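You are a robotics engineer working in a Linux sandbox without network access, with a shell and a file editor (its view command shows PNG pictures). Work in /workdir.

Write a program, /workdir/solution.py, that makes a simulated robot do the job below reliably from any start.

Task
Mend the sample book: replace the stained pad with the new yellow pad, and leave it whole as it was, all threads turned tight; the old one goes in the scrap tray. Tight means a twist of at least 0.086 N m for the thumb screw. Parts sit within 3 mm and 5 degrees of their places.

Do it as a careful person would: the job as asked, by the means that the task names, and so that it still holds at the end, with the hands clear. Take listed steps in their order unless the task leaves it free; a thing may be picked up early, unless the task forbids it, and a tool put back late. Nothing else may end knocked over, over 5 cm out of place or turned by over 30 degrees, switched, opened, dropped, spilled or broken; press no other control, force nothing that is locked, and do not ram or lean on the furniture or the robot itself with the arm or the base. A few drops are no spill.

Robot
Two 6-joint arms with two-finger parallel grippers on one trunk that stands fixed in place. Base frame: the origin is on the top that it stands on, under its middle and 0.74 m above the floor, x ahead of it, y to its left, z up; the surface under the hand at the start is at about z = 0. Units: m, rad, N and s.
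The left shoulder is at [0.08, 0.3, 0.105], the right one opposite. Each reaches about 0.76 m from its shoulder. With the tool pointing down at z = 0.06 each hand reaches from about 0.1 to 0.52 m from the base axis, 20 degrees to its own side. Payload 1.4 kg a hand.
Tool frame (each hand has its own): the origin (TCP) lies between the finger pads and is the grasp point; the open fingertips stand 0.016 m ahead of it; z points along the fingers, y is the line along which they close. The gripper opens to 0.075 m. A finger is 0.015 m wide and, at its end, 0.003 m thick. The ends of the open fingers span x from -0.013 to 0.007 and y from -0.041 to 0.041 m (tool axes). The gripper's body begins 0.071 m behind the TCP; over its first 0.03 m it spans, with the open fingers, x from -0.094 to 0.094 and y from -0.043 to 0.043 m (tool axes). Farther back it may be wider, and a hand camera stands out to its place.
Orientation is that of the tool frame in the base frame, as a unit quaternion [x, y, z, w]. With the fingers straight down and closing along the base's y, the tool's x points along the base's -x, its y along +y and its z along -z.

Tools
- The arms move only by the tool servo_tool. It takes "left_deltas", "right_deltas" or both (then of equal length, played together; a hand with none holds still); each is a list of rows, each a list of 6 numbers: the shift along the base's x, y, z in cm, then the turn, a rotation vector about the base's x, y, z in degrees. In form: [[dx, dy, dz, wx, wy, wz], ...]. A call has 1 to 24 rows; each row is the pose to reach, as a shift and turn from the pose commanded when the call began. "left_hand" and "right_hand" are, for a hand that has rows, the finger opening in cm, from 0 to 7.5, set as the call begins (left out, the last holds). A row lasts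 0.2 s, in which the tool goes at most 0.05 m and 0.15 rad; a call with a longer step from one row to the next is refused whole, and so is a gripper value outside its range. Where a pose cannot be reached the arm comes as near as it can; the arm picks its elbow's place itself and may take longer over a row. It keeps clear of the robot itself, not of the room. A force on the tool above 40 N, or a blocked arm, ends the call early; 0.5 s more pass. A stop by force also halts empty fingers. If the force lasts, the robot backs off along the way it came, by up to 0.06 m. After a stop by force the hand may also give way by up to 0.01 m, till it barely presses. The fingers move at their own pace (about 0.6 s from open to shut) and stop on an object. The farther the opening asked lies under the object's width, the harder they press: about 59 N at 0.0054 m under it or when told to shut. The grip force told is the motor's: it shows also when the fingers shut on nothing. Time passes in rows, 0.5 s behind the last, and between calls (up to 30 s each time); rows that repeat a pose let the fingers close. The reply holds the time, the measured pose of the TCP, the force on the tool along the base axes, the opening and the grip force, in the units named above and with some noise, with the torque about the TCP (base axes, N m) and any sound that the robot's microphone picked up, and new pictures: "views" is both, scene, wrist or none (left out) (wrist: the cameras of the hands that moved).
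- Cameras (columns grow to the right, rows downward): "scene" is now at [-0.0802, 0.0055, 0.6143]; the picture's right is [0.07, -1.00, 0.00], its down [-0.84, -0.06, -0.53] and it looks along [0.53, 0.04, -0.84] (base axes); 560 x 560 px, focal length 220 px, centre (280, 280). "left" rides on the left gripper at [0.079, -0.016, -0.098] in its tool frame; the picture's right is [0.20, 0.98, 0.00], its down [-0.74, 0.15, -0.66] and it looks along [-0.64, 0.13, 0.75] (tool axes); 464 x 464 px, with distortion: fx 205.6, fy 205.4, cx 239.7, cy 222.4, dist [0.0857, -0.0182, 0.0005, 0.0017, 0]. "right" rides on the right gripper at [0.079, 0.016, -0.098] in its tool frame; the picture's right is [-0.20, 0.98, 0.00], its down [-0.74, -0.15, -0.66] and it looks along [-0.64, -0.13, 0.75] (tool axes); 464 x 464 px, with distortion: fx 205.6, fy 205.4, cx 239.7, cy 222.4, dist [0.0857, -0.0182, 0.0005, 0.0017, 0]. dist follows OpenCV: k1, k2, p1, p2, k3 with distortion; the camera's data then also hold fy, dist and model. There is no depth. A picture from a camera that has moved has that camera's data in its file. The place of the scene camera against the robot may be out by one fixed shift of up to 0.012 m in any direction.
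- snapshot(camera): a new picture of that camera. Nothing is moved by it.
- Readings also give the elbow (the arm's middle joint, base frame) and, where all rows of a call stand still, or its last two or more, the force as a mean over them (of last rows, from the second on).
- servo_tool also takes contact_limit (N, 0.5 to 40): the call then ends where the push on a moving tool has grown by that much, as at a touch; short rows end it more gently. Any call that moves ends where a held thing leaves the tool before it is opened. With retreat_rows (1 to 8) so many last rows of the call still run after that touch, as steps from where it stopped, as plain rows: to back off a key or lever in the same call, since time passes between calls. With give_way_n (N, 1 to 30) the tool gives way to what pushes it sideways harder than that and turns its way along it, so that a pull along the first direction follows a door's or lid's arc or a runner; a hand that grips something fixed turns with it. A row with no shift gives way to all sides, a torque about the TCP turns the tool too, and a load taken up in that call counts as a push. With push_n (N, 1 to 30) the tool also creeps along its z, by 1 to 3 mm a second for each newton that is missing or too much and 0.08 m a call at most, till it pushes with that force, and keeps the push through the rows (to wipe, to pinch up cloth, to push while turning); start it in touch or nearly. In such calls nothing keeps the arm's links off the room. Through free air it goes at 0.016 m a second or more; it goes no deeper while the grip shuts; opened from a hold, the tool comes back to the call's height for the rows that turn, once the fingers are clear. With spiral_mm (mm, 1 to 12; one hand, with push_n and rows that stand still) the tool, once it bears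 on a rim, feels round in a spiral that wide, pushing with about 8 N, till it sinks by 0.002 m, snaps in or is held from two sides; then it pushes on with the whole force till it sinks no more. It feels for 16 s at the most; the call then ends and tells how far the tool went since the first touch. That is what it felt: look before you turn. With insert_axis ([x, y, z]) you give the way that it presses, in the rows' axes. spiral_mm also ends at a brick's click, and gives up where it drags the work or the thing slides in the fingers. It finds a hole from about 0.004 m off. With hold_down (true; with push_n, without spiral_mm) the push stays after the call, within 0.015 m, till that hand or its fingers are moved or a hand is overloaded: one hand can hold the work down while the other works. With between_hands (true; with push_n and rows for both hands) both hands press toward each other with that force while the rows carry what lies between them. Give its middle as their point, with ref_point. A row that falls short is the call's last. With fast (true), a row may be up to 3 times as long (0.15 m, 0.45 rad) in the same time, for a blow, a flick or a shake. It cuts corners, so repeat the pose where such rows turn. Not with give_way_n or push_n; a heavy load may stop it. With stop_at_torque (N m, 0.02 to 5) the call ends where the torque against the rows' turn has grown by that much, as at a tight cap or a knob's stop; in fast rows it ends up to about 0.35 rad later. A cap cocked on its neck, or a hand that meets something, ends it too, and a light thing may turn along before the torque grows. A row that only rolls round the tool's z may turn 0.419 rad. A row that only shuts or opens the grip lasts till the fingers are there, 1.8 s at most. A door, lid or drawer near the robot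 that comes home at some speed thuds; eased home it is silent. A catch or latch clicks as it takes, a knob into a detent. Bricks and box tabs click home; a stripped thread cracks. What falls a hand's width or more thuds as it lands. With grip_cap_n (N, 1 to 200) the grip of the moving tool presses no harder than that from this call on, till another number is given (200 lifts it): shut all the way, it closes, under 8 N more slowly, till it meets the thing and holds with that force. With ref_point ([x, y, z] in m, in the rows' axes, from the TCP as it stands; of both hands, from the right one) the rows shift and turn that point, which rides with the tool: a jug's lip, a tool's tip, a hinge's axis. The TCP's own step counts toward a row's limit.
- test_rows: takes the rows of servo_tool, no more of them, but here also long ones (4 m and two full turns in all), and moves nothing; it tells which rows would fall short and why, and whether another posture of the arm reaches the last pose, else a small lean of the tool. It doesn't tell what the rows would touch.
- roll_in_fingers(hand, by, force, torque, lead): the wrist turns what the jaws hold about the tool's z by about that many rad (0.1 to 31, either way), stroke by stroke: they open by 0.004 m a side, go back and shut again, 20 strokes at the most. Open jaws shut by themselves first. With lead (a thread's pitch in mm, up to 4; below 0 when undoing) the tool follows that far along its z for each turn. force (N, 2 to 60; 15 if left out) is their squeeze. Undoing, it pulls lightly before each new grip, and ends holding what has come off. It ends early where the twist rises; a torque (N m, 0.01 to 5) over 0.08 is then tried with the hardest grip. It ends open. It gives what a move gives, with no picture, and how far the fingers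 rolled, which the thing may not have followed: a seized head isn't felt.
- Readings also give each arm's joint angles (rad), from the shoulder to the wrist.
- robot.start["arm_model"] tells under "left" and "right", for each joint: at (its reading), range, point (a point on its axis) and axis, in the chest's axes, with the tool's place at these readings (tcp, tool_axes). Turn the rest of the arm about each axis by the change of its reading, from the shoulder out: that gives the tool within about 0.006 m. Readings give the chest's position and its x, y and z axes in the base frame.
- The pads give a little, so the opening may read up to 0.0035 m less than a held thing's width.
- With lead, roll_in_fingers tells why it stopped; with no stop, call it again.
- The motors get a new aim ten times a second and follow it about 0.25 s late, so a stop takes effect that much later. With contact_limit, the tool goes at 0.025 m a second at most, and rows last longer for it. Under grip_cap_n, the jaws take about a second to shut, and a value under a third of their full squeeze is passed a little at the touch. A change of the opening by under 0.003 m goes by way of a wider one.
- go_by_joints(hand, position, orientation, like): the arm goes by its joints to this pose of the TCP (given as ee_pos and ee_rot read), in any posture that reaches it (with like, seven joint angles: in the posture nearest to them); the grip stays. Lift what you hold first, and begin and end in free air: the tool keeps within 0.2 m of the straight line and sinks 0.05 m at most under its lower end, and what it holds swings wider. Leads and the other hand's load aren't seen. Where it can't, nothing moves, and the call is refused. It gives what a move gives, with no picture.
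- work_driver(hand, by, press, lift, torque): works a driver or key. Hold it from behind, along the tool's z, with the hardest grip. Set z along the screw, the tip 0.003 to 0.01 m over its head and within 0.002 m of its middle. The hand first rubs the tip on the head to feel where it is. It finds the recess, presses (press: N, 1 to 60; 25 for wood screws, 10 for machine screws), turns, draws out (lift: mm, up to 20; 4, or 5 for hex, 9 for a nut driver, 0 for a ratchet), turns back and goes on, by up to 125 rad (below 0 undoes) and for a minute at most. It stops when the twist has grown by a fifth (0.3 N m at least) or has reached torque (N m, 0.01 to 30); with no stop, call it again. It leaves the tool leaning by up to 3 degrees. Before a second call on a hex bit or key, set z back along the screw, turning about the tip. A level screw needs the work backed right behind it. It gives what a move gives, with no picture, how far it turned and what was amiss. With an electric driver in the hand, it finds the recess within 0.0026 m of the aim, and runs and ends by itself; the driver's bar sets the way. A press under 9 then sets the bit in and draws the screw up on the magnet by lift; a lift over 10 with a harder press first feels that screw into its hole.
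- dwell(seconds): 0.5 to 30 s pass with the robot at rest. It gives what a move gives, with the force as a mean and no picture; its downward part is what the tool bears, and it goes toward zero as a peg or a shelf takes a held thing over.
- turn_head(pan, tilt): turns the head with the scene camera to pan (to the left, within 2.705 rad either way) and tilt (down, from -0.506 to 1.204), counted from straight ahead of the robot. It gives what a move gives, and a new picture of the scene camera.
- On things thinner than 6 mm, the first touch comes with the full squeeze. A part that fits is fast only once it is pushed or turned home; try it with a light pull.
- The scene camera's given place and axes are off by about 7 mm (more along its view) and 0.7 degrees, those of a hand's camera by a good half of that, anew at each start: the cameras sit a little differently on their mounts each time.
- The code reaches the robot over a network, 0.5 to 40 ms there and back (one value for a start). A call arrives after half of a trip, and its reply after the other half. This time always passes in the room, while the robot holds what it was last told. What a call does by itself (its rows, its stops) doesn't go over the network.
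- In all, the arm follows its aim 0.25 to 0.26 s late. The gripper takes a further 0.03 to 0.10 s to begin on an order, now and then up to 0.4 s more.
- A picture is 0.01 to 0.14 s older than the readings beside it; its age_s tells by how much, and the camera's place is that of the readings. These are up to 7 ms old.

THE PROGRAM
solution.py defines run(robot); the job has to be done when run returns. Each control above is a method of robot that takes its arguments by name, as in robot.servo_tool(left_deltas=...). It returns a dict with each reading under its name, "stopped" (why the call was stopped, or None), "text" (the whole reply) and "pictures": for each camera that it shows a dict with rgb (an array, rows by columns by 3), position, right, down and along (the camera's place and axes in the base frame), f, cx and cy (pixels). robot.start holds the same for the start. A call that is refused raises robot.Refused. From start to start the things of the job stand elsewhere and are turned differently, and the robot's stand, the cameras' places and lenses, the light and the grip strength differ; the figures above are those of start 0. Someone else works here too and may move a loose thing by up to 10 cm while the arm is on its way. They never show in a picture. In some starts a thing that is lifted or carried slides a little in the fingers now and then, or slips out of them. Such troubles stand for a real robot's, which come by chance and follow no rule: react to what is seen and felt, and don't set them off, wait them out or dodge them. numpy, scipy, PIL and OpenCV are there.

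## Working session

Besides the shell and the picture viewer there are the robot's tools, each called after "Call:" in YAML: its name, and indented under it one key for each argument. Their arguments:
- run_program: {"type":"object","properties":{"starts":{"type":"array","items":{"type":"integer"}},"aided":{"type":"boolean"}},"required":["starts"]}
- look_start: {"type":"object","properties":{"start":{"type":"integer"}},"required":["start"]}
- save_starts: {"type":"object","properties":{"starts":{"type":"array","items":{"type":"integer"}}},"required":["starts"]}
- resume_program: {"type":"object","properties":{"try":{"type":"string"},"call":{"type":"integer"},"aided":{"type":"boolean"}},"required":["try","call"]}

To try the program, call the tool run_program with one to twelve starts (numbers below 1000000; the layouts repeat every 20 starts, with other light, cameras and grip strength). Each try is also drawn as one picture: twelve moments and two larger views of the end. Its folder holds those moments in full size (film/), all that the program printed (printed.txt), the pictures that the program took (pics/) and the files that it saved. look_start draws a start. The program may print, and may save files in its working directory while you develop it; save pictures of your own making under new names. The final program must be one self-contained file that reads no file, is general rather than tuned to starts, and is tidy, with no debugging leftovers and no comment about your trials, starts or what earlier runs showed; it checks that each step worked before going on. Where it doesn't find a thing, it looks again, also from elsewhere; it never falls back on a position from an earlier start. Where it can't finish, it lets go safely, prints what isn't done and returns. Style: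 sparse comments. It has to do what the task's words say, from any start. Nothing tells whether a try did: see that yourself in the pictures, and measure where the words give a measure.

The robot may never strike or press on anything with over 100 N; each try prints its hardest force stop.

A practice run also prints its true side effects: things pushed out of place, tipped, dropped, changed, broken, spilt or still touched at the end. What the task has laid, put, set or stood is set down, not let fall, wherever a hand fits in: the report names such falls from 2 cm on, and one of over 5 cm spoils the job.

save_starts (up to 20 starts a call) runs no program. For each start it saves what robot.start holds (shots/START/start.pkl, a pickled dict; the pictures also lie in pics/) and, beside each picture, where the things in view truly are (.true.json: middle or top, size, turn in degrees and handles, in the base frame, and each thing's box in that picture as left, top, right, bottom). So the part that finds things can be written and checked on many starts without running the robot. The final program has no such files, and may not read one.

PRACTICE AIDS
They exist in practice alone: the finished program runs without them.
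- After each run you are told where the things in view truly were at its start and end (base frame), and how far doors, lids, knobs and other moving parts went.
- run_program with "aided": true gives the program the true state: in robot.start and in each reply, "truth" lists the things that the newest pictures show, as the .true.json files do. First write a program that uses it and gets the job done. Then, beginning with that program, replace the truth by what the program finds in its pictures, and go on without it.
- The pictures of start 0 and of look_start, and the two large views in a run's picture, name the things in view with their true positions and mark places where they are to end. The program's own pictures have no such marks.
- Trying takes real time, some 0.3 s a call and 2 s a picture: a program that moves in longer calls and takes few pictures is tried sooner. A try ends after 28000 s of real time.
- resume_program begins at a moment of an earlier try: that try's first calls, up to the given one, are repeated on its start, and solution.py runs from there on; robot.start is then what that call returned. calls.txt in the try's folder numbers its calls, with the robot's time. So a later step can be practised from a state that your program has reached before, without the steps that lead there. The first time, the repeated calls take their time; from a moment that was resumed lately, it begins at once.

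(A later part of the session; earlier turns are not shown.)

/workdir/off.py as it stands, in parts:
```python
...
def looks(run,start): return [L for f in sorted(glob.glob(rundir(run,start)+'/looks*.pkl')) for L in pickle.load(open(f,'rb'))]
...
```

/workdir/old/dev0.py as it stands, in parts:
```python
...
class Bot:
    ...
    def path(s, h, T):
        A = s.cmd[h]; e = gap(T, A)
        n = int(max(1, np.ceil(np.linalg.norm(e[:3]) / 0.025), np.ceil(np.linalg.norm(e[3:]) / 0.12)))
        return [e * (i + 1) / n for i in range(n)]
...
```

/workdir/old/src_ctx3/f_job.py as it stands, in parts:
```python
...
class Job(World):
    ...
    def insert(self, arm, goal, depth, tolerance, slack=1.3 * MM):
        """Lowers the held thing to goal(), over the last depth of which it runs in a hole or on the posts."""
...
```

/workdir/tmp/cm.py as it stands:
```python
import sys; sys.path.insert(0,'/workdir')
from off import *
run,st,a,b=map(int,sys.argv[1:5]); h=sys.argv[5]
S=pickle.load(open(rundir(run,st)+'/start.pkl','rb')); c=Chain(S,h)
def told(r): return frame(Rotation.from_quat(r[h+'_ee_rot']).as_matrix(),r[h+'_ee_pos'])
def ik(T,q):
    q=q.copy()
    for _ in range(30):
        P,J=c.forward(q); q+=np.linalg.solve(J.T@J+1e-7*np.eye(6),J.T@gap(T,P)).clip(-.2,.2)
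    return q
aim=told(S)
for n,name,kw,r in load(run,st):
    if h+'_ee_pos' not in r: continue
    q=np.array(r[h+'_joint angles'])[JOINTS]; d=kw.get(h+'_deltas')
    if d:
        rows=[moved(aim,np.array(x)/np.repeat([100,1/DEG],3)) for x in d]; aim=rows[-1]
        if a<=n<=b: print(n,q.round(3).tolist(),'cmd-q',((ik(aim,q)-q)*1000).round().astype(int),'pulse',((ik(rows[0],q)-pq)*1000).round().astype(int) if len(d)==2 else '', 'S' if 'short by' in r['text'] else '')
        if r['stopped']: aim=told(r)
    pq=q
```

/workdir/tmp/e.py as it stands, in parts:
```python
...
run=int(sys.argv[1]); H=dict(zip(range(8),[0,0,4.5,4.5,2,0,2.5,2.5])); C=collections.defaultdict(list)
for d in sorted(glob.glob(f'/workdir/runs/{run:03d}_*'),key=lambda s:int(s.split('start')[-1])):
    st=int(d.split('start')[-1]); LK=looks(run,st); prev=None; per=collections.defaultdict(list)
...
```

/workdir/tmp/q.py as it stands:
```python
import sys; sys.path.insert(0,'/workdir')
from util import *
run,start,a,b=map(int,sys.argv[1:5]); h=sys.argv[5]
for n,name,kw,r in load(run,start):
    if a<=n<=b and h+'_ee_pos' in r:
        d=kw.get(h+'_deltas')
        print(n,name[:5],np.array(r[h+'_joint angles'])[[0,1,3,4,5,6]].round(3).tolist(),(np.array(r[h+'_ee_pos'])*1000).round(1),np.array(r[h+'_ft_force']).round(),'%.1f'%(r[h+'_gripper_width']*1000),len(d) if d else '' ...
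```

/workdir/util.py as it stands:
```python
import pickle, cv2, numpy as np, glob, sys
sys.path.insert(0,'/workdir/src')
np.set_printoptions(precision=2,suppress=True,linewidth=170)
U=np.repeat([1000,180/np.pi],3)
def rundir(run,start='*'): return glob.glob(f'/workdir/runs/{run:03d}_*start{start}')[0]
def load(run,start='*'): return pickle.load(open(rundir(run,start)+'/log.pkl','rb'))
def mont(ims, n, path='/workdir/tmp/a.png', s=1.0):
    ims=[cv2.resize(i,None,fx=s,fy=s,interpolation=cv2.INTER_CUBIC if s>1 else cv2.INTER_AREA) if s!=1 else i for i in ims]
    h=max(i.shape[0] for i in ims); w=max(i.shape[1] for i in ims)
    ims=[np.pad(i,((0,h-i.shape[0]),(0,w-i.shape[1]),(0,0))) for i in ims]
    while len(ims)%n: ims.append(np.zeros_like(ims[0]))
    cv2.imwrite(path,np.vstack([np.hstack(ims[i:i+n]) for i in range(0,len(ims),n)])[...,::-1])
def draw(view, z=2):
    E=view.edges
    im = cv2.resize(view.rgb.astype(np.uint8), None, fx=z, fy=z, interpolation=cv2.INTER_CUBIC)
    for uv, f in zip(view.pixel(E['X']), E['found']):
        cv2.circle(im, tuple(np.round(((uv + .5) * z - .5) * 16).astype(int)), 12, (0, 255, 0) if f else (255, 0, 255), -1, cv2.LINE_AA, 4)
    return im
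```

View /workdir/tmp/a.png

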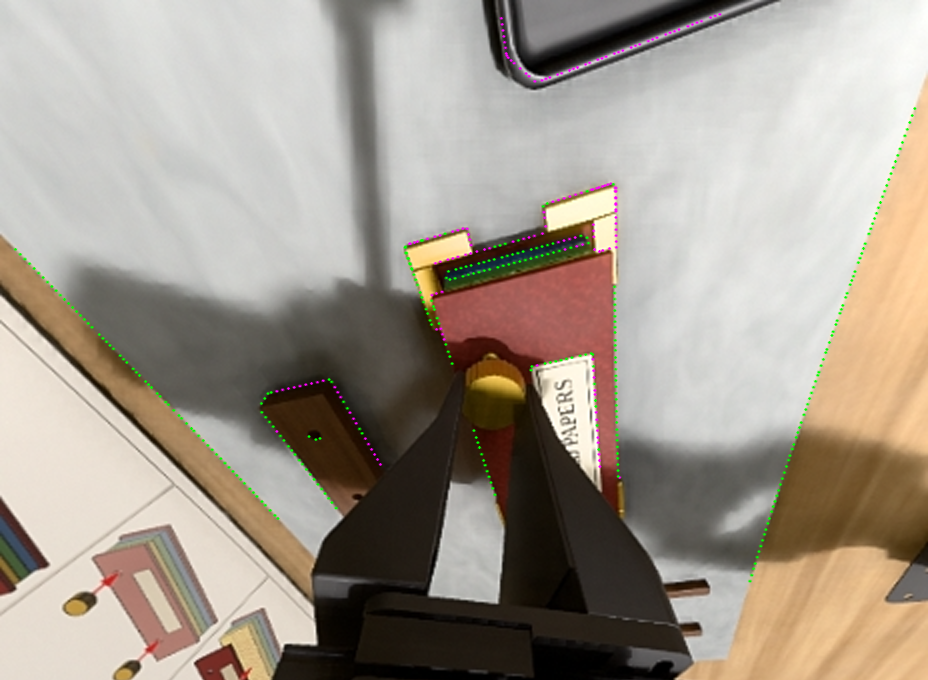

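```bash
cd /workdir; awk '/CHECKPOINT tightl/{f=1} f{print; n++} n>95{exit}' runs/024_start0/notes.txt | sed 's/ work:/ /; s/book \[[^]]*\]//; s/ \(stai\|new \|scra\):[0-9]*\/[0-9.]*//g' | cut -c1-135
```

```text
574 CHECKPOINT tightl t=912
579 look l [110.9 -20.7  54. ] jump [-0.3  1.5 -0.7  0.   0.1  0.2]  w0 381/0.70 book:244/0.71 cove:198/0.65 left:33/0.73 righ:34/0.68
581 look l [109.9 -20.8  40.5] jump [ 0.3  0.3 -0.1 -0.  -0.   0.1]  w0 369/0.68 book:248/0.69 cove:167/0.80 left:36/0.86 righ:35/0.57
588 look l [109.5 -23.9  46. ] jump [-0.4 -0.7  0.5 -0.  -0.  -0.1]  w0 365/0.72 book:244/0.51 cove:170/0.77 left:36/0.86 righ:33/0.45
590 look l [109.9 -23.4  46.1] jump [ 0.2  0.   0.   0.1 -0.2  0. ]  w2 352/0.75 book:244/0.36 cove:167/0.76 left:34/0.88 righ:17/0.47
590 gripped [110.07 -23.49  24.    -0.     0.    -0.02] true ([110, -23, 27], 144.0, 0)
593 CHECKPOINT overr t=943
595 look l [ 14.9 -51.8  83.6] jump [-0.1 -0.7 -0.2 -0.1  0.1 -0.1]  w0 390/0.68 book:65/0.20 cove:169/0.53
599 look l [ 14.5 -56.1  80.5] jump [ 0.4  0.   0.   0.  -0.  -0. ]  w0 398/0.78 book:64/0.19 cove:162/0.51
601 look l [ 14.3 -55.9  80.4] jump [-0.1  0.   0.1  0.  -0.  -0. ]  w0 398/0.70 book:64/0.22 cove:162/0.54
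601 above [ 0.8  -0.14  7.2   0.41  0.03 -0.03] true ([14, -56, 61], 132.0, 1)
602 pressed [ 0.91  0.08  3.73  0.72  0.21 -0.03] true ([14, -55, 59], 132.0, 1)
603 look l [ 14.3 -55.6  78.1] jump [-0.2  0.2  1.1 -0.  -0.   0. ]  w0 392/0.82 book:64/0.33 cove:165/0.55
603 down [ 0.81 -0.17  4.87  0.68  0.19 -0.06] true ([14, -55, 59], 132.0, 1)
605 look l [ 15.5 -53.9  77.3] jump [-0.2  1.3 -0.7  0.2  0.1  0.2]  w1 274/0.93 book:118/0.91 cove:253/0.75 left:63/0.52
605 turned [  2.55   0.52   4.23   1.23  -1.58 -98.96] true ([16, -54, 58], 33.0, 2)
607 look l [ 15.9 -54.7  82.4] jump [-0.6 -0.1 -1.   0.1  0.1 -0.1]  w1 284/0.94 book:109/0.91 cove:251/0.75 left:62/0.50
607 lifted 6.1 follows -0.1 [  17.5   -55.58   60.51    1.56   -2.39 -110.84] true ([17, -55, 63], 33.0, 3)
608 look l [ 15.8 -54.5  82.4] jump [-0.1  0.2  0.  -0.1 -0.  -0. ]  w2 284/0.95 book:113/0.86 cove:247/0.78 left:63/0.52
622 look l [ 14.2 -58.3  83.6] jump [ 1.6 -0.4  0.4 -0.2 -0.1  0.1]  w0 414/0.84 book:62/0.23 cove:160/0.57
635 look l [ 12.9 -57.8  83.7] jump [-0.3 -0.4  0.2 -0.1  0.  -0.1]  w1 408/0.83 book:61/0.23 cove:152/0.57
638 look l [ 12.8 -57.7  83.6] jump [ 0.3 -0.1  0.3 -0.  -0.   0. ]  w0 408/0.83 book:60/0.18 cove:151/0.60
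651 look l [ 12.6 -57.8  82.8] jump [-0.3 -0.  -0.1  0.   0.  -0. ]  w0 405/0.83 book:61/0.16 cove:150/0.59
651 above [ 0.12 -1.17  7.65  0.26  0.24 -0.15] true ([12, -58, 63], 131.0, 1)
652 pressed [-0.46 -0.8   1.6   0.73  0.83 -0.14] true ([12, -57, 58], 131.0, 1)
653 look l [ 12.3 -57.5  77.7] jump [ 0.   0.2  1.  -0.  -0.1 -0. ]  w0 388/0.83 book:62/0.40 cove:123/0.73
653 down [-0.5  -1.12  2.59  0.71  0.74 -0.24] true ([12, -57, 58], 131.0, 1)
655 look l [ 12.8 -56.2  78.1] jump [-0.9 -0.6 -0.2  0.  -0.   0. ]  w0 278/0.95 book:129/0.93 cove:252/0.72 left:62/0.53
655 turned [  1.    -3.28   2.96   1.15  -1.63 -99.14] true ([14, -56, 58], 32.0, 2)
657 look l [ 13.  -56.8  83.8] jump [-0.5  0.6 -1.4  0.2  0.2 -0.1]  w0 286/0.94 book:119/0.94 cove:245/0.74 left:63/0.51
657 lifted 7.2 follows -0.3 [  15.9   -59.3    59.97    1.49   -2.57 -111.03] true ([14, -57, 64], 32.0, 3)
658 look l [ 13.1 -56.7  83.9] jump [ 0.   0.1  0.1 -0.   0.  -0. ]  w0 289/0.94 book:121/0.93 cove:246/0.75 left:62/0.53
668 look l [ 14.4 -57.1  83.8] jump [ 1.1 -0.5  0.6 -0.2 -0.1  0.1]  w0 412/0.83 book:63/0.27 cove:162/0.56
672 look l [ 13.5 -56.   82.5] jump [ 0.1  0.5 -0.3  0.1  0.   0. ]  w0 402/0.84 book:63/0.21 cove:160/0.54
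675 look l [ 13.3 -56.5  82.8] jump [-0.1 -0.2  0.2 -0.1  0.  -0. ]  w0 398/0.83 book:60/0.20 cove:161/0.58
675 above [ 0.77  0.15  7.63  0.23  0.31 -0.03] true ([13, -56, 64], 131.0, 1)
676 pressed [ 0.89 -0.03  6.23  0.23  0.33 -0.03] true ([14, -57, 63], 131.0, 0)
677 look l [ 13.5 -56.7  82.7] jump [ 0.1 -0.   1.3 -0.1 -0.1 -0. ]  w0 403/0.84 book:62/0.18 cove:158/0.52
677 down [ 1.06 -0.23  7.49  0.14  0.25  0.02] true ([14, -57, 63], 131.0, 0)
679 look l [ 16.2 -54.6  83.1] jump [-0.1  0.5 -0.9  0.1  0.1  0. ]  w0 288/0.94 book:92/0.63 cove:290/0.78 left:61/0.52
679 turned [  3.92  -1.72   8.06   0.03  -1.47 -98.9 ] true ([17, -55, 64], 32.0, 1)
681 look l [ 16.9 -55.5  86.6] jump [-0.5  0.1 -0.9  0.1  0.1 -0.1]  w0 293/0.95 book:77/0.90 cove:268/0.72 left:62/0.52
681 lifted 4.4 follows -0.3 [  19.09  -57.98   62.79    0.28   -2.26 -110.79] true ([18, -56, 67], 32.0, 2)
682 look l [ 16.9 -55.5  86.7] jump [-0.  0.  0.  0. -0. -0.]  w0 298/0.94 book:75/0.88 cove:267/0.78 left:62/0.50
702 look l [ 12.4 -61.2  88.9] jump [ 0.5 -1.1  0.8 -0.2 -0.1  0. ]  w0 419/0.85 book:61/0.21 cove:146/0.56
709 look l [ 11.4 -60.3  87.8] jump [ 0.4  0.1  0.1 -0.  -0.   0. ]  w0 412/0.83 book:59/0.17 cove:141/0.56
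709 above [ 1.34 -0.7   7.95  0.08  0.1   0.31] true ([11, -60, 68], 131.0, 0)
710 pressed [ 1.67 -0.99  6.68  0.04  0.11  0.31] true ([12, -61, 68], 131.0, 0)
711 look l [ 11.6 -60.4  87.4] jump [-0.1  0.2  0.9 -0.  -0.   0. ]  w1 415/0.82 book:59/0.27 cove:140/0.54
711 down [ 1.73 -1.01  7.62  0.01  0.08  0.32] true ([12, -61, 68], 131.0, 0)
713 look l [ 14.6 -50.2  88.3] jump [ 0.2  0.6 -0.3  0.1 -0.  -0. ]  w0 296/0.95 book:96/0.79 cove:265/0.73 left:57/0.49
713 turned [  5.15  -0.49   8.67   0.1   -1.6  -98.58] true ([15, -51, 69], 32.0, 2)
715 look l [ 14.3 -50.   89.8] jump [-0.7 -0.4 -1.1  0.1  0.1 -0.1]  w1 292/0.94 book:97/0.84 cove:315/0.78 left:56/0.48
715 lifted 2.6 follows -0.2 [  19.1   -55.52   61.35    0.36   -1.78 -110.56] true ([15, -50, 70], 32.0, 2)
720 look l [109.6 -29.9  81.6] jump [ 1.1 -0.1  1.7 -0.2 -0.3  0.1]  w0 297/0.79 book:204/0.67 cove:166/0.80 left:25/0.84
730 look l [106.4 -34.   68.6] jump [-1.1 -0.7 -1.2  0.1  0.1 -0.1]  w0 276/0.74 book:233/0.62 cove:217/0.58 left:26/0.85
738 look l [108.3 -32.6  69. ] jump [ 0.9  0.7 -0.1 -0.  -0.   0.1]  w0 279/0.75 book:205/0.67 cove:190/0.59 left:25/0.76
748 look l [107.2 -32.4  72.2] jump [-0.7 -0.3  0.6 -0.1  0.  -0. ]  w1 283/0.77 book:205/0.69 cove:181/0.64 left:24/0.79
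756 look l [106.7 -33.   69.8] jump [ 0.1  0.1 -0.   0.   0.   0. ]  w1 276/0.76 book:209/0.69 cove:182/0.64 left:25/0.80
757 above [ 0.33 -0.42 12.05 -1.58 -1.19  0.41] true ([107, -33, 50], 153.0, 2)
758 pressed [ 0.07 -0.22  4.9  -1.23 -0.62  0.41] true ([107, -33, 43], 153.0, 1)
760 look l [109.6 -33.5  61.7] jump [ 0.5 -0.3  1.2 -0.1 -0.2  0. ]  w1 275/0.78 book:231/0.61 cove:220/0.51 left:26/0.88
760 down [ 2.98 -0.97  4.16 -0.94 -0.72  0.38] true ([110, -34, 42], 153.0, 1)
764 look l [110.4 -33.9  82.6] jump [-0.  -0.1  0.3 -0.  -0.   0. ]  w1 290/0.81 book:197/0.61 cove:163/0.71 left:25/0.80 righ:28/0.43
764 parked [ 0.55 -2.27 -3.16  0.58  0.33 -0.01] true ([110, -34, 35], 153.0, 0)
768 look l [109.1 -26.3  55.2] jump [-0.6 -0.  -1.5  0.1  0.2 -0.1]  w1 363/0.73 book:242/0.66 cove:171/0.64 left:33/0.85 righ:29/0.45
770 look l [111.6 -28.   49.4] jump [-0.4  0.3  0.1  0.1  0.1  0. ]  w0 357/0.72 book:245/0.66 cove:178/0.72 left:34/0.82 righ:33/0.07
779 look l [111.4 -29.3  44.9] jump [ 0.1  0.2  0.2  0.  -0.   0. ]  w1 351/0.70 book:255/0.64 cove:184/0.78 left:35/0.89 righ:33/0.36
781 look l [111.4 -29.3  44.8] jump [ 0.1 -0.1  0.1 -0.  -0.   0. ]  w0 347/0.72 book:256/0.61 cove:183/0.81 left:35/0.89 righ:16/0.25
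781 gripped [110.92 -29.75  24.     0.    -0.     0.03] true ([109, -33, 35], 153.0, 0)
784 CHECKPOINT overr t=1220
786 look l [ 14.3 -51.3  78.3] jump [ 0.2  0.6 -0.6 -0.   0.   0. ]  w0 375/0.81 book:61/0.31 cove:167/0.58
792 look l [ 13.1 -55.9  80.6] jump [ 0.4 -0.1  0.6 -0.  -0.1 -0. ]  w0 401/0.81 book:59/0.37 cove:152/0.57
794 look l [ 12.6 -56.4  80.1] jump [-0.1 -0.7  0.2 -0.  -0.  -0.1]  w2 400/0.81 book:58/0.36 cove:146/0.51
797 look l [ 12.5 -55.3  80. ] jump [-0.2  0.4 -0.2  0.1  0.   0. ]  w0 395/0.82 book:59/0.37 cove:150/0.53
797 above [-0.24  0.4   8.04  0.24 -0.06 -0.33] true ([9, -60, 70], 141.0, 0)
798 pressed [-1.02  0.95 -0.35  0.98  0.72 -0.31] true ([8, -59, 62], 141.0, 1)
799 look l [ 12.  -55.   72.2] jump [-0.   0.1  0.6 -0.  -0.   0. ]  w1 373/0.81 book:66/0.48 cove:123/0.68
799 down [-0.81  1.33  0.23  0.96  0.7  -0.44] true ([8, -59, 62], 141.0, 1)
801 look l [ 11.8 -51.2  70.7] jump [ 0.3 -0.3 -0.2 -0.  -0.1  0.1]  w0 264/0.95 book:142/0.92 cove:249/0.71 left:64/0.50
801 turned [ -0.03   1.61  -1.31   1.28  -1.39 -99.52] true ([9, -47, 61], 42.0, 2)
803 look l [ 12.  -51.5  71.9] jump [-1.2  0.4 -1.3  0.2  0.3 -0.1]  w1 271/0.94 book:142/0.95 cove:248/0.73 left:63/0.57
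803 lifted 2.6 follows -0.2 [  14.57  -53.91   51.17    1.52   -1.39 -110.67] true ([9, -47, 62], 42.0, 2)
805 look l [ 13.6 -53.1  86.5] jump [ 0.4 -0.1  1.1 -0.1 -0.1  0. ]  w0 289/0.95 book:114/0.95 cove:247/0.73 left:60/0.50
818 look l [ 12.9 -57.4  80.1] jump [ 0.9  0.  -0.4  0.   0.   0.1]  w0 399/0.84 book:64/0.23 cove:146/0.56
828 look l [ 12.5 -57.5  79.1] jump [ 0.2 -0.3  0.1 -0.1 -0.  -0. ]  w1 397/0.84 book:64/0.28 cove:138/0.55
828 above [-0.16 -1.54  7.11 -0.62 -0.28  0.64] true ([9, -62, 69], 142.0, 1)
829 pressed [-0.61 -1.44  0.54 -0.13  0.3   0.61] true ([9, -62, 63], 142.0, 0)
830 look l [ 12.2 -57.1  73.1] jump [-0.1  0.4  0.5  0.1 -0.   0. ]  w0 375/0.81 book:67/0.43 cove:116/0.66
830 down [-0.53 -0.95  1.02 -0.07  0.27  0.51] true ([9, -62, 63], 142.0, 0)
832 look l [ 13.9 -54.7  70.2] jump [-0.1  0.5 -0.9  0.1  0.1  0. ]  w0 273/0.95 book:132/0.90 cove:258/0.75 left:53/0.64
832 turned [  1.39  -1.79  -1.83  -0.21  -0.75 -98.39] true ([11, -51, 60], 43.0, 1)
834 look l [ 14.  -54.9  72.8] jump [-0.4 -0.  -0.5  0.1  0.1 -0.1]  w0 277/0.94 book:126/0.95 cove:254/0.75 left:56/0.36
834 lifted 3.1 follows -0.3 [  15.95  -57.24   51.99   -0.1    -1.18 -109.36] true ([11, -51, 63], 43.0, 1)
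836 look l [ 15.  -55.7  86.4] jump [ 0.4 -0.1  1.3 -0.2 -0.2  0. ]  w1 297/0.94 book:102/0.80 cove:310/0.75 left:62/0.48
848 look l [ 14.9 -55.9  79.8] jump [ 0.6 -0.3 -0.4 -0.1  0.   0.1]  w0 396/0.83 book:64/0.33 cove:163/0.58
```

```bash
cd /workdir; python tmp/cm.py 24 0 591 716 left | cut -c1-130 | awk 'NR<14 || (NR>52 && NR<70) || NR>92'; python tmp/q.py 24 0 596 610 left | cut -c1-110;  python tmp/q.py 24 0 673 680 left | cut -c1-110
```

```text
591 [0.609, 0.798, 0.942, 1.286, 1.576, 1.682] cmd-q [ 0 -3  2  1  6  5] pulse  
592 [0.698, 0.66, 1.096, 1.283, 1.578, 1.773] cmd-q [  4 -19   5  -8   5   8] pulse  
593 [0.799, 0.595, 1.208, 1.251, 1.576, 1.66] cmd-q [  4 -12 -13   0   2   0] pulse  
594 [0.799, 0.585, 1.206, 1.253, 1.58, 1.662] cmd-q [  1 -25  -1  -3   3   2] pulse  
596 [0.805, 0.585, 1.192, 1.25, 1.578, 1.66] cmd-q [ 0 -2  3 -2  2  1] pulse  
597 [0.806, 0.6, 1.194, 1.25, 1.578, 1.662] cmd-q [  0 -13  -4   1   5   3] pulse [ 14  58  19  21 -23   5] 
598 [0.806, 0.6, 1.194, 1.251, 1.578, 1.66] cmd-q [  1 -12  -3  -1   5   3] pulse [-12 -41  -3  20 -23 -21] 
600 [0.805, 0.6, 1.194, 1.251, 1.576, 1.658] cmd-q [  1 -11  -3   0   4   3] pulse [-13 -11  -3  20 -27 -22] 
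602 [0.805, 0.607, 1.197, 1.248, 1.578, 1.658] cmd-q [ 0 26 -6  2  6  5] pulse  
604 [0.906, 0.834, 0.81, 1.37, 1.588, 0.026] cmd-q [ 0  2  1  2  0 -8] pulse  
606 [0.904, 0.822, 0.803, 1.372, 1.59, 0.028] cmd-q [  3 -28   7  -5   6   3] pulse  
609 [0.899, 0.819, 0.806, 1.368, 1.59, 0.126] cmd-q [-6 -9 -5  5  6 15] pulse  
610 [0.871, 0.813, 0.833, 1.37, 1.59, 0.396] cmd-q [ -5 -27   2  -4   2  17] pulse  
656 [0.911, 0.822, 0.798, 1.377, 1.59, 0.033] cmd-q [  0 -29   8  -5   2   3] pulse  
659 [0.904, 0.817, 0.785, 1.379, 1.588, 0.133] cmd-q [ -6 -11  15  -4   4  15] pulse  
660 [0.876, 0.815, 0.824, 1.375, 1.588, 0.407] cmd-q [ -7 -34  13  -9   0  16] pulse  
661 [0.843, 0.761, 0.911, 1.34, 1.588, 0.792] cmd-q [ -8 -35  18  -8  -4  15] pulse  
662 [0.819, 0.682, 1.049, 1.297, 1.587, 1.19] cmd-q [ -7 -29   7  -8  -7  20] pulse  
663 [0.812, 0.616, 1.155, 1.26, 1.587, 1.515] cmd-q [ -6 -23   1  -1 -11  14] pulse  
664 [0.812, 0.606, 1.182, 1.257, 1.585, 1.653] cmd-q [ -5 -28   7  -6 -10  17] pulse  
665 [0.812, 0.604, 1.182, 1.257, 1.585, 1.658] cmd-q [ -5 -23   3  -5 -10   6] pulse  
666 [0.808, 0.599, 1.182, 1.258, 1.58, 1.658] cmd-q [ -1 -16   1  -4   4   6] pulse [-19 -49   1  -3 -30   5] 
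667 [0.806, 0.599, 1.182, 1.258, 1.581, 1.658] cmd-q [  0 -16   0  -4   1   5] pulse [-15 -16   0  -4  13   5] 
669 [0.805, 0.602, 1.183, 1.264, 1.576, 1.658] cmd-q [ -1 -17  -1  -5   1   5] pulse [-14  50   0  22 -31   5] 
670 [0.805, 0.602, 1.185, 1.262, 1.576, 1.658] cmd-q [ -2 -15  -2  -2  -2   5] pulse [ -2 -15   0  -4 -29   5] 
671 [0.805, 0.602, 1.183, 1.262, 1.574, 1.658] cmd-q [ -2 -16   2  -5   0   5] pulse [ -2 -16   0  -8 -30   5] 
673 [0.805, 0.602, 1.185, 1.262, 1.571, 1.658] cmd-q [ -1 -17  -2  -5   1   6] pulse [ -1 -17   0 -10 -30   6] 
674 [0.805, 0.602, 1.183, 1.262, 1.571, 1.658] cmd-q [ -1 -17   2  -6   1   6] pulse [ -1 -17   0 -13  12   6] 
676 [0.805, 0.604, 1.187, 1.257, 1.571, 1.658] cmd-q [-2 27 -4  2  1  5] pulse  
678 [0.899, 0.852, 0.752, 1.412, 1.571, 0.021] cmd-q [ 1 -5 17 -4  6 -6] pulse  
706 [0.819, 0.599, 1.166, 1.271, 1.574, 1.676] cmd-q [ -2 -19   3  -1   0   2] pulse [ -2 -19   1  19   0   4] 
707 [0.817, 0.606, 1.162, 1.281, 1.573, 1.674] cmd-q [  0 -24   5 -10   1   6] pulse [-2 47  1 20  0  4] 
708 [0.817, 0.602, 1.162, 1.278, 1.573, 1.674] cmd-q [ -2 -17   1  -4   1   4] pulse [ -2 -44   1 -15   1   4] 
710 [0.815, 0.604, 1.166, 1.272, 1.573, 1.674] cmd-q [ 0 26 -3  2  1  4] pulse  
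712 [0.895, 0.824, 0.784, 1.408, 1.573, 0.024] cmd-q [ 4  4 -5  6  1 -6] pulse  
714 [0.894, 0.817, 0.785, 1.408, 1.574, 0.024] cmd-q [  1 -41   3  -7  -1   5] pulse  
716 [0.77, 0.784, 0.838, 1.401, 1.574, 0.935] cmd-q [ -8 -23  -8  -1   1  30] pulse  
596 servo [0.805, 0.585, 1.192, 1.25, 1.578, 1.66] [340.8 -53.1  95.1] [-2.  3. -2.] 20.1 5 ["left joints allo
597 servo [0.806, 0.6, 1.194, 1.25, 1.578, 1.662] [339.3 -53.5  87.7] [ 3. -3.  0.] 20.1 2 ["left joints allow
598 servo [0.806, 0.6, 1.194, 1.251, 1.578, 1.66] [339.5 -53.1  88.1] [ 1. -1. -1.] 20.1 2 ["left joints allow
600 servo [0.805, 0.6, 1.194, 1.251, 1.576, 1.658] [339.8 -52.4  87.8] [ 0. -0. -1.] 20.1 2 ["left joints allo
602 servo [0.805, 0.607, 1.197, 1.248, 1.578, 1.658] [339.8 -52.4  84. ] [-2.  2.  0.] 20.1 10 ["left joints a
604 servo [0.906, 0.834, 0.81, 1.37, 1.588, 0.026] [339.8 -54.   80.5] [-1.  2. -1.] 20.1 11 ["left joints all
606 servo [0.904, 0.822, 0.803, 1.372, 1.59, 0.028] [341.2 -54.5  87.3] [ 6. -8.  1.] 20.1 6 ["left joints all
609 servo [0.899, 0.819, 0.806, 1.368, 1.59, 0.126] [340.3 -56.1  88.4] [-1.  1. -1.] 20.1 20 ["left joints al
610 servo [0.871, 0.813, 0.833, 1.37, 1.59, 0.396] [339.6 -53.4  83.7] [  6. -10.   2.] 20.1 20 ["left joints 
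673 servo [0.805, 0.602, 1.185, 1.262, 1.571, 1.658] [338.7 -53.3  90.2] [-1.  1. -3.] 20.1 2 ["left joints al
674 servo [0.805, 0.602, 1.183, 1.262, 1.571, 1.658] [339.3 -53.2  90.3] [ 1. -2.  0.] 20.1 2 ["left joints al
676 servo [0.805, 0.604, 1.187, 1.257, 1.571, 1.658] [339.4 -53.4  88.7] [-0.  0.  2.] 20.1 11 ["left joints a
678 servo [0.899, 0.852, 0.752, 1.412, 1.571, 0.021] [340.7 -54.5  86.5] [-2.  4. -1.] 20.1 11 ["left joints a
680 servo [0.897, 0.845, 0.744, 1.412, 1.571, 0.023] [342.6 -54.9  91.7] [ 4. -5. -1.] 20.1 6 ["left joints al
```

```bash
cd /workdir; cat > tmp/slide.py <<'E'
import sys; sys.path.insert(0,'/workdir')
from off import *
for run in map(int,sys.argv[1:]):
  for d in sorted(glob.glob(f'/workdir/runs/{run:03d}_*'),key=lambda s:int(s.split('start')[-1])):
    st=int(d.split('start')[-1])
    if (run,st)==(24,11): continue
    LK=looks(run,st); eps=[]; cur=None
    for L in LK[8:]:
        if L['held'] and 'screw' in L['held']:
            names=[p[0] for p in L['post']]; i=names.index(L['held']); t=L['truth'][i]
            if not t: continue
            rel=(inv(L['tool'])@np.r_[np.array(t[0])*MM,1])[:3]*1000
            if cur is None or L['n']-cur[-1][0]>40: cur=[]; eps.append(cur)
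            cur.append((L['n'],*rel,t[2]))
        else: cur=None
    for e in eps:
        e=np.array(e)
        if np.ptp(e[:,3])>2.0 or np.ptp(e[:,1])>2.2: print(run,st,int(e[0,0]),'z',e[:14,3].round(1),'x',e[:14,1].round(1))
    print(run,st,len(eps),'episodes')
E
python tmp/slide.py 21 22 24 | cut -c1-220
```

```text
21 1 0 episodes
21 3 0 episodes
21 4 0 episodes
21 5 1 episodes
21 7 0 episodes
21 8 0 episodes
21 9 2 episodes
21 12 0 episodes
21 13 0 episodes
21 15 2 episodes
22 1 4 episodes
22 5 5 episodes
22 9 18 episodes
22 15 9 episodes
24 0 1563 z [23.4 23.3 23.3 23.3 23.3 24.1 24.1 24.2 23.2 23.2 23.1 23.9 23.9 23.2] x [-2.  -1.6 -1.8 -1.5 -2.  -1.4 -1.4 -2.1 -2.3 -2.5 -2.  -1.9 -1.9 -2.5]
24 0 15 episodes
24 1 4 episodes
24 3 4 episodes
24 5 4 episodes
24 7 26 episodes
24 9 4 episodes
24 13 8 episodes
24 15 8 episodes
24 16 4 episodes
24 18 11 episodes
24 19 540 z [19.  18.2 18.2 18.4 18.2 19.  18.9 18.5 19.4 19.  19.  19.  18.9 18.3] x [ 0.5  1.1  1.   0.9  0.8  0.6 -0.2  0.4  2.1  1.2  1.4  1.3  1.6  0.5]
24 19 4 episodes
```

```bash
cd /workdir; cat > tmp/n.sh <<'E'
#!/bin/bash
# run start from to [nolooks]
d=$(ls -d runs/$(printf %03d $1)_*start$2)
awk -v a=$3 -v b=$4 '$1>=a && $1<=b' $d/notes.txt | sed 's/ work:/ /; s/ \(stai\|new \|scra\):[0-9]*\/[0-9.]*//g; s/  */ /g; s/\[ /[/g' | if [ -n "$5" ]; then grep -v " look "; else cat; fi | cut -c1-150
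E
chmod +x tmp/n.sh; grep "CHECKPOINT tightl" runs/024_start{18,19,15}/notes.txt; tmp/n.sh 24 18 455 620 | sed 's/book \[[^]]*\]//'
```

```text
runs/024_start18/notes.txt:463 CHECKPOINT tightl t=816
runs/024_start19/notes.txt:499 CHECKPOINT tightl t=856
runs/024_start15/notes.txt:769 CHECKPOINT tightl t=1262
457 look l [14.1 55.9 67.6] jump [0.2 0.3 0.1 0. 0. 0. ]  w0 295/0.98 cove:285/0.88 left:35/0.83 righ:55/0.71
459 short twist 0.25 [15.62 54.83 47. 0. 0. 0. ] true ([15, 55, 49], 29.0, 0)
463 look l [14.5 58.3 81.8] jump [0.2 -0.1 -0.6 0.2 0. 0.1]  w0 435/0.96 cove:280/0.97 left:33/0.36 righ:43/0.79
463 tight [15.6 54.82 45.16 0.05 0.04 -0. ] true ([15, 55, 49], 29.0, 0)
463 CHECKPOINT tightl t=816
468 look l [112.7 -21.7 61.2] jump [1.1 1.1 0.8 0. -0. 0.3]  w0 336/0.85 book:206/0.87 cove:71/0.82 left:41/1.00 righ:30/0.27
468 TROUBLE Trouble('the right thumb screw is not in its place')
479 look r [96.9 -21.7 86.6] jump [-0.8 -3.9 -1.6 -0.3 0. -0.2]  w2 315/0.73 book:193/0.06 cove:146/0.69 left:7/0.86
482 look r [84.1 -22.8 84.9] jump [-1.8 1.5 0.1 0.1 0.1 0.1]  w0 355/0.77 cove:233/0.91 left:35/0.89
485 look r [99.1 -11.2 91.8] jump [-0.8 -0.7 -0.7 0.3 -0.5 0.1]  w2 400/0.88 cove:110/0.65
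485 HUNT right thumb screw [112.14 -23.13 32.03] tilt 52 head -167 ev 1945/2129 true ([109, -24, 27], 132.0, 0)
488 look r [102.4 -26.1 62.9] jump [3.9 3.1 2. 0. 0.4 0.2]  w2 133/0.87 cove:126/0.99 righ:25/0.64
490 look r [98.8 -28.7 41.3] jump [-0. -0.1 0.2 -0.1 0.1 -0.1]  w0 115/0.93 cove:177/0.95 righ:17/0.53
499 look r [98.6 -25. 43.8] jump [-0.7 0.9 0.2 0.1 -0. 0.1]  w0 116/0.74 cove:181/0.95 righ:17/0.65
501 look r [98.6 -25.2 43.9] jump [-0.3 0.2 -0.3 -0. 0. 0. ]  w0 117/0.71 cove:181/0.97 righ:7/0.29
501 picked up, slant -16 skew -0.00 [112.99 -22.77 30.49 -75.78 -18.77 160.01] true ([109, -23, 27], 132.0, 1)
512 look r [108.1 -25.9 61. ] jump [0.5 -0.4 -0.4 -0.3 0.1 0.1]  w0 394/0.79 book:30/0.50 cove:16/1.00
524 look r [105.3 -21.5 56.7] jump [0.4 -0.1 0.6 -0. -0.1 0. ]  w0 411/0.77 book:37/0.51 cove:18/1.00
537 look r [102.1 -19.9 53.7] jump [0.6 -0.1 0.1 0.1 0.1 -0.1]  w0 415/0.74 book:41/0.49 cove:21/0.90
537 above [0.77 0.94 12.37 -0.1 0.88 0.32] true ([108, -23, 35], -66.0, 51)
538 pressed [0.04 -0.26 8.2 -0.63 1.28 0.27] true ([108, -23, 32], -66.0, 51)
539 look r [101.6 -20.9 50.8] jump [0.1 0. 1.2 0.1 -0.1 0. ]  w0 397/0.73 book:40/0.42 cove:18/0.94
539 down [0.09 -0.18 9.44 -0.55 1.18 0.28] true ([108, -23, 32], -66.0, 51)
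541 look r [102. -20.4 56.3] jump [-0.2 -0.1 -1.5 -0.1 0.1 0. ]  w0 413/0.76 book:44/0.52 cove:20/1.00
541 above [0.62 0.51 14.91 -0.06 0.86 0.29] true ([108, -23, 37], -66.0, 51)
542 pressed [0.53 0.75 11.43 -0.34 1.13 0.27] true ([108, -23, 35], -66.0, 51)
543 look r [101.9 -20.3 53.8] jump [-0. -0.2 1. 0. -0.1 0. ]  w0 402/0.73 book:40/0.45 cove:19/1.00
543 down [0.64 0.46 12.43 -0.33 1.07 0.27] true ([108, -23, 35], -66.0, 51)
544 look r [101.9 -20.3 53.8] jump [-0. -0. 0. -0. -0. 0.]  w0 403/0.73 book:43/0.49 cove:20/1.00
546 look r [101.4 -20. 53.9] jump [0.2 0.1 -0.8 -0. 0. -0. ]  w0 402/0.73 book:43/0.47 cove:20/0.90
546 above [0.06 0.83 12.56 -0.4 1.02 0.36] true ([107, -22, 35], -66.0, 51)
547 pressed [0.04 0.63 8.78 -0.74 1.32 0.32] true ([107, -23, 32], -65.0, 51)
548 look r [101.3 -20. 50.9] jump [-0.2 0. 0.7 -0. -0. 0. ]  w1 397/0.74 book:40/0.45 cove:20/0.80
548 down [-0.08 0.61 9.54 -0.74 1.27 0.36] true ([107, -23, 32], -65.0, 51)
550 look r [101.6 -19.5 55.8] jump [-0.2 0.2 -0.7 0. 0.1 0. ]  w1 405/0.75 book:44/0.52 cove:20/1.00
550 above [0.27 1.33 14.48 -0.32 0.99 0.39] true ([108, -22, 37], -66.0, 51)
551 pressed [-0.35 0.62 10.07 -0.71 1.35 0.36] true ([107, -22, 33], -65.0, 51)
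552 look r [101.3 -19.9 52.4] jump [0.1 0.2 1. -0. -0.1 0.1]  w2 397/0.74 book:40/0.40 cove:20/0.95
552 down [-0.13 0.79 11.08 -0.72 1.2 0.41] true ([107, -22, 33], -65.0, 51)
554 look r [101.3 -19.7 57.4] jump [-0.3 0. -0.8 0. 0.1 -0. ]  w0 407/0.74 book:45/0.56 cove:20/0.95
567 look r [101.2 -20.6 55.8] jump [0.1 -0.3 -0.5 -0.1 -0. 0. ]  w0 413/0.77 book:46/0.57 cove:33/0.79
567 above [-0.33 -0.07 14.46 -0.33 1.14 -1.67] true ([107, -23, 37], -68.0, 51)
568 pressed [-0.68 -0.35 9.72 -0.78 1.41 -1.65] true ([107, -23, 33], -67.0, 51)
569 look r [101.2 -20.5 52.3] jump [0.3 0.2 1.3 0.1 -0.1 -0. ]  w2 398/0.75 book:43/0.47 cove:29/0.93
569 down [-0.25 -0.16 11.01 -0.67 1.33 -1.66] true ([107, -23, 33], -67.0, 51)
571 look r [101.5 -20.2 54.7] jump [-0.2 -0.4 -1.8 -0.2 0.1 -0. ]  w0 404/0.75 book:45/0.47 cove:31/0.87
576 look r [102.7 -19.3 54.7] jump [-0.3 0.5 0.5 0.1 -0. 0. ]  w0 399/0.77 book:43/0.56 cove:32/0.91
583 look r [102.9 -20. 53. ] jump [-0.3 -0.5 -0.5 -0.1 0.1 0.1]  w1 402/0.77 book:43/0.49 cove:38/0.82
583 above [1.09 0.03 11.66 -1.06 1.28 -3.36] true ([109, -23, 34], -69.0, 51)
584 pressed [0.49 -0.23 7.9 -1.52 1.59 -3.34] true ([109, -23, 32], -69.0, 51)
585 look r [103.1 -19.7 50.8] jump [0.8 0.4 1.6 0.3 -0.2 -0. ]  w0 391/0.76 book:43/0.42 cove:33/0.97
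585 down [1.27 0.31 9.44 -1.26 1.4 -3.38] true ([109, -23, 32], -69.0, 51)
587 look r [104.4 -17.5 58.8] jump [-0.5 -0.6 -1.8 -0.3 0.2 0. ]  w0 410/0.78 book:49/0.49 cove:44/0.80
602 look r [101.3 -17.2 53.6] jump [0. 0.9 0.7 0.1 -0.1 0. ]  w0 408/0.75 book:48/0.44 cove:32/0.91
615 look r [107.2 -8.9 61.9] jump [0.5 -0.9 0.2 0.1 -0.1 -0.1]  w2 424/0.79 book:68/0.57 cove:56/0.88
```

```bash
cd /workdir; tmp/n.sh 24 19 536 640 | sed 's/book \[[^]]*\]//'; echo; tmp/n.sh 24 15 795 1000 | sed 's/ w[012] .*//' | head -70
```

```text
536 CHECKPOINT overr t=912
540 look l [15.2 -50.9 79. ] jump [-0.2 -0.1 -0.8 0. 0.2 0.1]  w0 354/0.80 book:65/0.72 cove:126/0.62
554 look l [14.5 -54.1 80.2] jump [0.3 0.4 0.5 -0. -0.1 0. ]  w1 359/0.79 book:65/0.71 cove:119/0.63
556 look l [14.6 -54.3 80.2] jump [-0. 0.1 0.1 0. -0. 0. ]  w0 358/0.77 book:63/0.67 cove:119/0.64
558 look l [14.7 -54.4 80.4] jump [0. 0.1 -0. 0. 0. 0. ]  w0 361/0.78 book:63/0.65 cove:116/0.63
558 above [0.47 -0.19 8.21 0.32 -0.03 0.25] true ([14, -55, 62], 150.0, 0)
559 pressed [0.81 0.41 -0.45 1.09 0.76 0.3 ] true ([15, -55, 54], 150.0, 0)
560 look l [15.4 -54.4 72.2] jump [0.1 -0.4 0.4 -0.1 -0.1 -0. ]  w1 353/0.79 book:71/0.62 cove:118/0.72
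560 down [0.89 0.07 -0.04 1. 0.67 0.11] true ([15, -55, 54], 150.0, 0)
562 look l [14.2 -55.1 72. ] jump [-0.6 0.5 0.1 0.1 0.1 0. ]  w0 265/0.90 book:190/0.72 cove:304/0.73 left:42/0.71
562 turned [0.59 -0.1 -0.17 1.21 -1.47 -98.85] true ([14, -55, 53], 52.0, 0)
570 look l [14.4 -55.6 72.9] jump [-0.7 -0.2 -1.2 0.2 0.1 -0. ]  w2 270/0.90 book:164/0.93 cove:275/0.77 left:43/0.28
570 lifted 2.2 follows 0.8 [15.44 -55.88 51.96 1.77 -1.67 -121.55] true ([15, -56, 54], 51.0, 1)
579 look l [14. -54.8 76.5] jump [0.2 0.1 -0.2 0. -0. 0. ]  w0 280/0.90 book:191/0.00 cove:299/0.42 left:47/0.19
599 look l [16.1 -55.2 81.4] jump [1.4 0.2 1.4 -0.3 -0.1 -0. ]  w0 375/0.77 book:67/0.57 cove:156/0.50
602 look l [14.6 -54.9 81. ] jump [0.2 0.3 0. -0. 0. 0.1]  w0 367/0.76 book:66/0.55 cove:144/0.54
609 look l [14.1 -56. 80. ] jump [-0.6 -0.5 0.1 -0. 0. -0.1]  w0 363/0.77 book:70/0.60 cove:117/0.66
612 look l [15.2 -55.6 80. ] jump [0.3 -0. -0. -0. -0.1 0. ]  w0 369/0.77 book:68/0.60 cove:130/0.65
618 above [0.06 -0.98 8.28 0.45 0.41 -0.64] true ([14, -56, 61], 151.0, 1)
619 pressed [-0.65 -0.4 2.54 1.03 1.12 -0.66] true ([13, -56, 56], 151.0, 2)
620 look l [14.3 -55. 74.9] jump [0.2 0.2 0.3 0. -0. 0. ]  w0 358/0.77 book:68/0.63 cove:120/0.66
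620 down [-0.26 0.34 2.79 1.04 1.09 -0.77] true ([13, -56, 56], 151.0, 2)
622 look l [14.1 -56. 72.4] jump [-0.9 -0. -0.3 0.1 -0. 0.2]  w0 269/0.89 book:201/0.26 cove:314/0.81 left:45/0.22
622 turned [0.48 -0.27 0.22 1.65 -1.21 -99.59] true ([14, -56, 54], 52.0, 1)
630 look l [13.9 -55.7 73.5] jump [-0.6 -0.1 -1.2 0.2 0. -0.2]  w2 268/0.90 book:147/0.71 cove:260/0.77 left:45/0.36
630 lifted 2.3 follows 1.0 [15.07 -55.06 52.54 2.19 -1.39 -122.39] true ([14, -56, 55], 52.0, 1)
633 CHECKPOINT inr t=1056
635 look l [14.9 -55.7 73.2] jump [0.8 -0.3 0.9 -0.1 -0.1 -0.1]  w0 338/0.76 book:71/0.63 cove:115/0.68 righ:34/0.33
637 twist 0.09 [14.76 -55.07 50.65 0. 0. 0. ] true ([15, -56, 53], 231.0, 0)
640 look l [10.1 -57.7 73.4] jump [-0.3 -0.3 -0. -0.1 0.1 0.1]  w1 336/0.78 book:69/0.61 cove:102/0.43 righ:32/0.35

799 CHECKPOINT overr t=1308
804 look l [16.6 -53.8 82.3] jump [0.1 0.1 -1. 0.1 0.1 0.1] book [-0.7 0. -0. -0.6]
817 look l [15.1 -55.4 80.7] jump [0.3 0.2 0.4 -0. -0.1 -0. ] book [-0.7 0.1 -0. -0.6]
830 look l [14.4 -55.4 79.9] jump [-0.3 0.1 -0. 0.1 -0. -0.1] book [-0.7 0.1 -0. -0.6]
843 look l [15.1 -54.8 80.1] jump [0.8 0.3 -0.1 -0.1 -0. 0.1] book [-0.6 0.1 -0. -0.6]
856 look l [14.9 -55. 79.6] jump [-0. 0.1 -0.2 0. 0. 0. ] book [-0.6 0.2 -0. -0.6]
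868 above [1.14 -0.02 7.39 0.58 -0.07 -0.07] true ([14, -56, 62], 145.0, 1)
869 pressed [1.79 1.19 -1.15 1.64 0.42 0. ] true ([15, -55, 54], 146.0, 1)
870 look l [15.4 -54.9 71.6] jump [-0.2 -0.4 0.5 -0.1 -0. -0.1] book [-0.4 0.1 -0. -0.6]
870 down [1.32 0.75 -0.67 1.53 0.4 -0.11] true ([15, -55, 54], 146.0, 1)
872 look l [14.7 -54.6 72. ] jump [-0.9 -0.1 0.4 -0. 0.1 -0.2] book [-0.5 0.2 -0. -0.5]
872 turned [1.42 0.05 -0.19 1.22 -2.13 -98.86] true ([15, -55, 54], 47.0, 0)
880 look l [14.8 -54.8 73.3] jump [-0.1 0.2 -1.2 0.2 0.1 -0.1] book [-0.2 -0.4 0.6 -0.1]
880 lifted 2.5 follows 0.9 [16.06 -55.41 52.33 1.78 -2.46 -121.53] true ([15, -55, 55], 47.0, 1)
889 look l [13.9 -54.3 77.1] jump [-0.1 -0.2 -0.1 -0. -0.1 0.1] book [-0.3 0.3 -0. -0.5]
909 look l [16.6 -54.8 81.4] jump [1.6 0.5 1. -0.3 0. 0.2] book [-0.4 0.3 -0. -0.5]
922 look l [14.7 -54.4 80.2] jump [-0.4 0.2 0. 0. 0.1 -0. ] book [-0.4 0.3 -0. -0.5]
935 look l [14.6 -55.4 80.2] jump [-0.4 -0.3 -0.1 -0. 0. -0.1] book [-0.5 0.3 -0. -0.5]
948 look l [14.8 -55.7 80.8] jump [0.2 -0.1 0.2 -0.1 0. 0. ] book [-0.5 0.3 -0. -0.5]
960 above [0.68 -0.59 8.12 0.71 0.06 -0.71] true ([14, -57, 62], 146.0, 1)
961 pressed [1.21 -0.46 6.92 0.9 0.07 -0.64] true ([14, -57, 61], 146.0, 1)
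962 look l [14.9 -55.6 80.1] jump [-0.3 0. 0.9 -0.2 0. -0. ] book [-0.4 -1.8 -0. -0.3]
962 down [0.6 1.51 7.86 0.73 0.11 -0.9 ] true ([14, -57, 61], 146.0, 1)
964 look l [14.7 -56.9 79. ] jump [-0.6 -0.5 -0.6 0.1 -0.1 -0. ] book [-0.2 -1.8 -0. -0.3]
964 turned [0.77 -0.39 6.76 0.86 -1.96 -99.66] true ([14, -57, 61], 47.0, 0)
968 look l [14.4 -57.5 83.2] jump [-0.6 -0.1 -0.4 0.3 -0.1 -0.1] book [-1. -5.9 2.3 -0.1]
968 lifted 4.6 follows 3.5 [15.49 -56.15 62.15 1.71 -2.56 -122.2 ] true ([15, -58, 65], 47.0, 1)
971 CHECKPOINT inr t=1516
975 look l [15.5 -54.4 94.9] jump [0.8 0.6 0.8 -0.2 -0.1 0. ] book [-0.3 -1.9 -0. -0.2]
977 look l [15.9 -55.8 76.5] jump [-0.1 0.1 -0.1 0. 0.1 -0. ] book [-0.4 -1.8 -0. -0.2]
980 twist 0.08 [14.81 -55.05 50.65 0. 0. 0. ] true ([9, -61, 59], 221.0, 32)
983 look l [10.7 -58.6 72.8] jump [0.1 0.2 -0. -0. 0.1 0.1] book [-0.4 -1.4 -0. 0.1]
986 twist 0.08 [15.09 -54.97 50.29 0. 0. 0. ] true ([14, -58, 59], 35.0, 46)
989 look l [13.4 -57.2 71.7] jump [0.5 0.3 -0.1 0. -0. 0.1] book [0. -1.1 -0. 0.6]
993 TROUBLE Trouble('the left arm was stopped (stopped in row 9 (left hand): the held thing left the tool; the commanded pose is now the measured one)
993 CHECKPOINT inr t=1554
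996 look l [13.9 -55. 71.8] jump [0.1 0. 0.1 0. -0.1 -0.1] book [0.4 -1.1 -0. 0.5]
```

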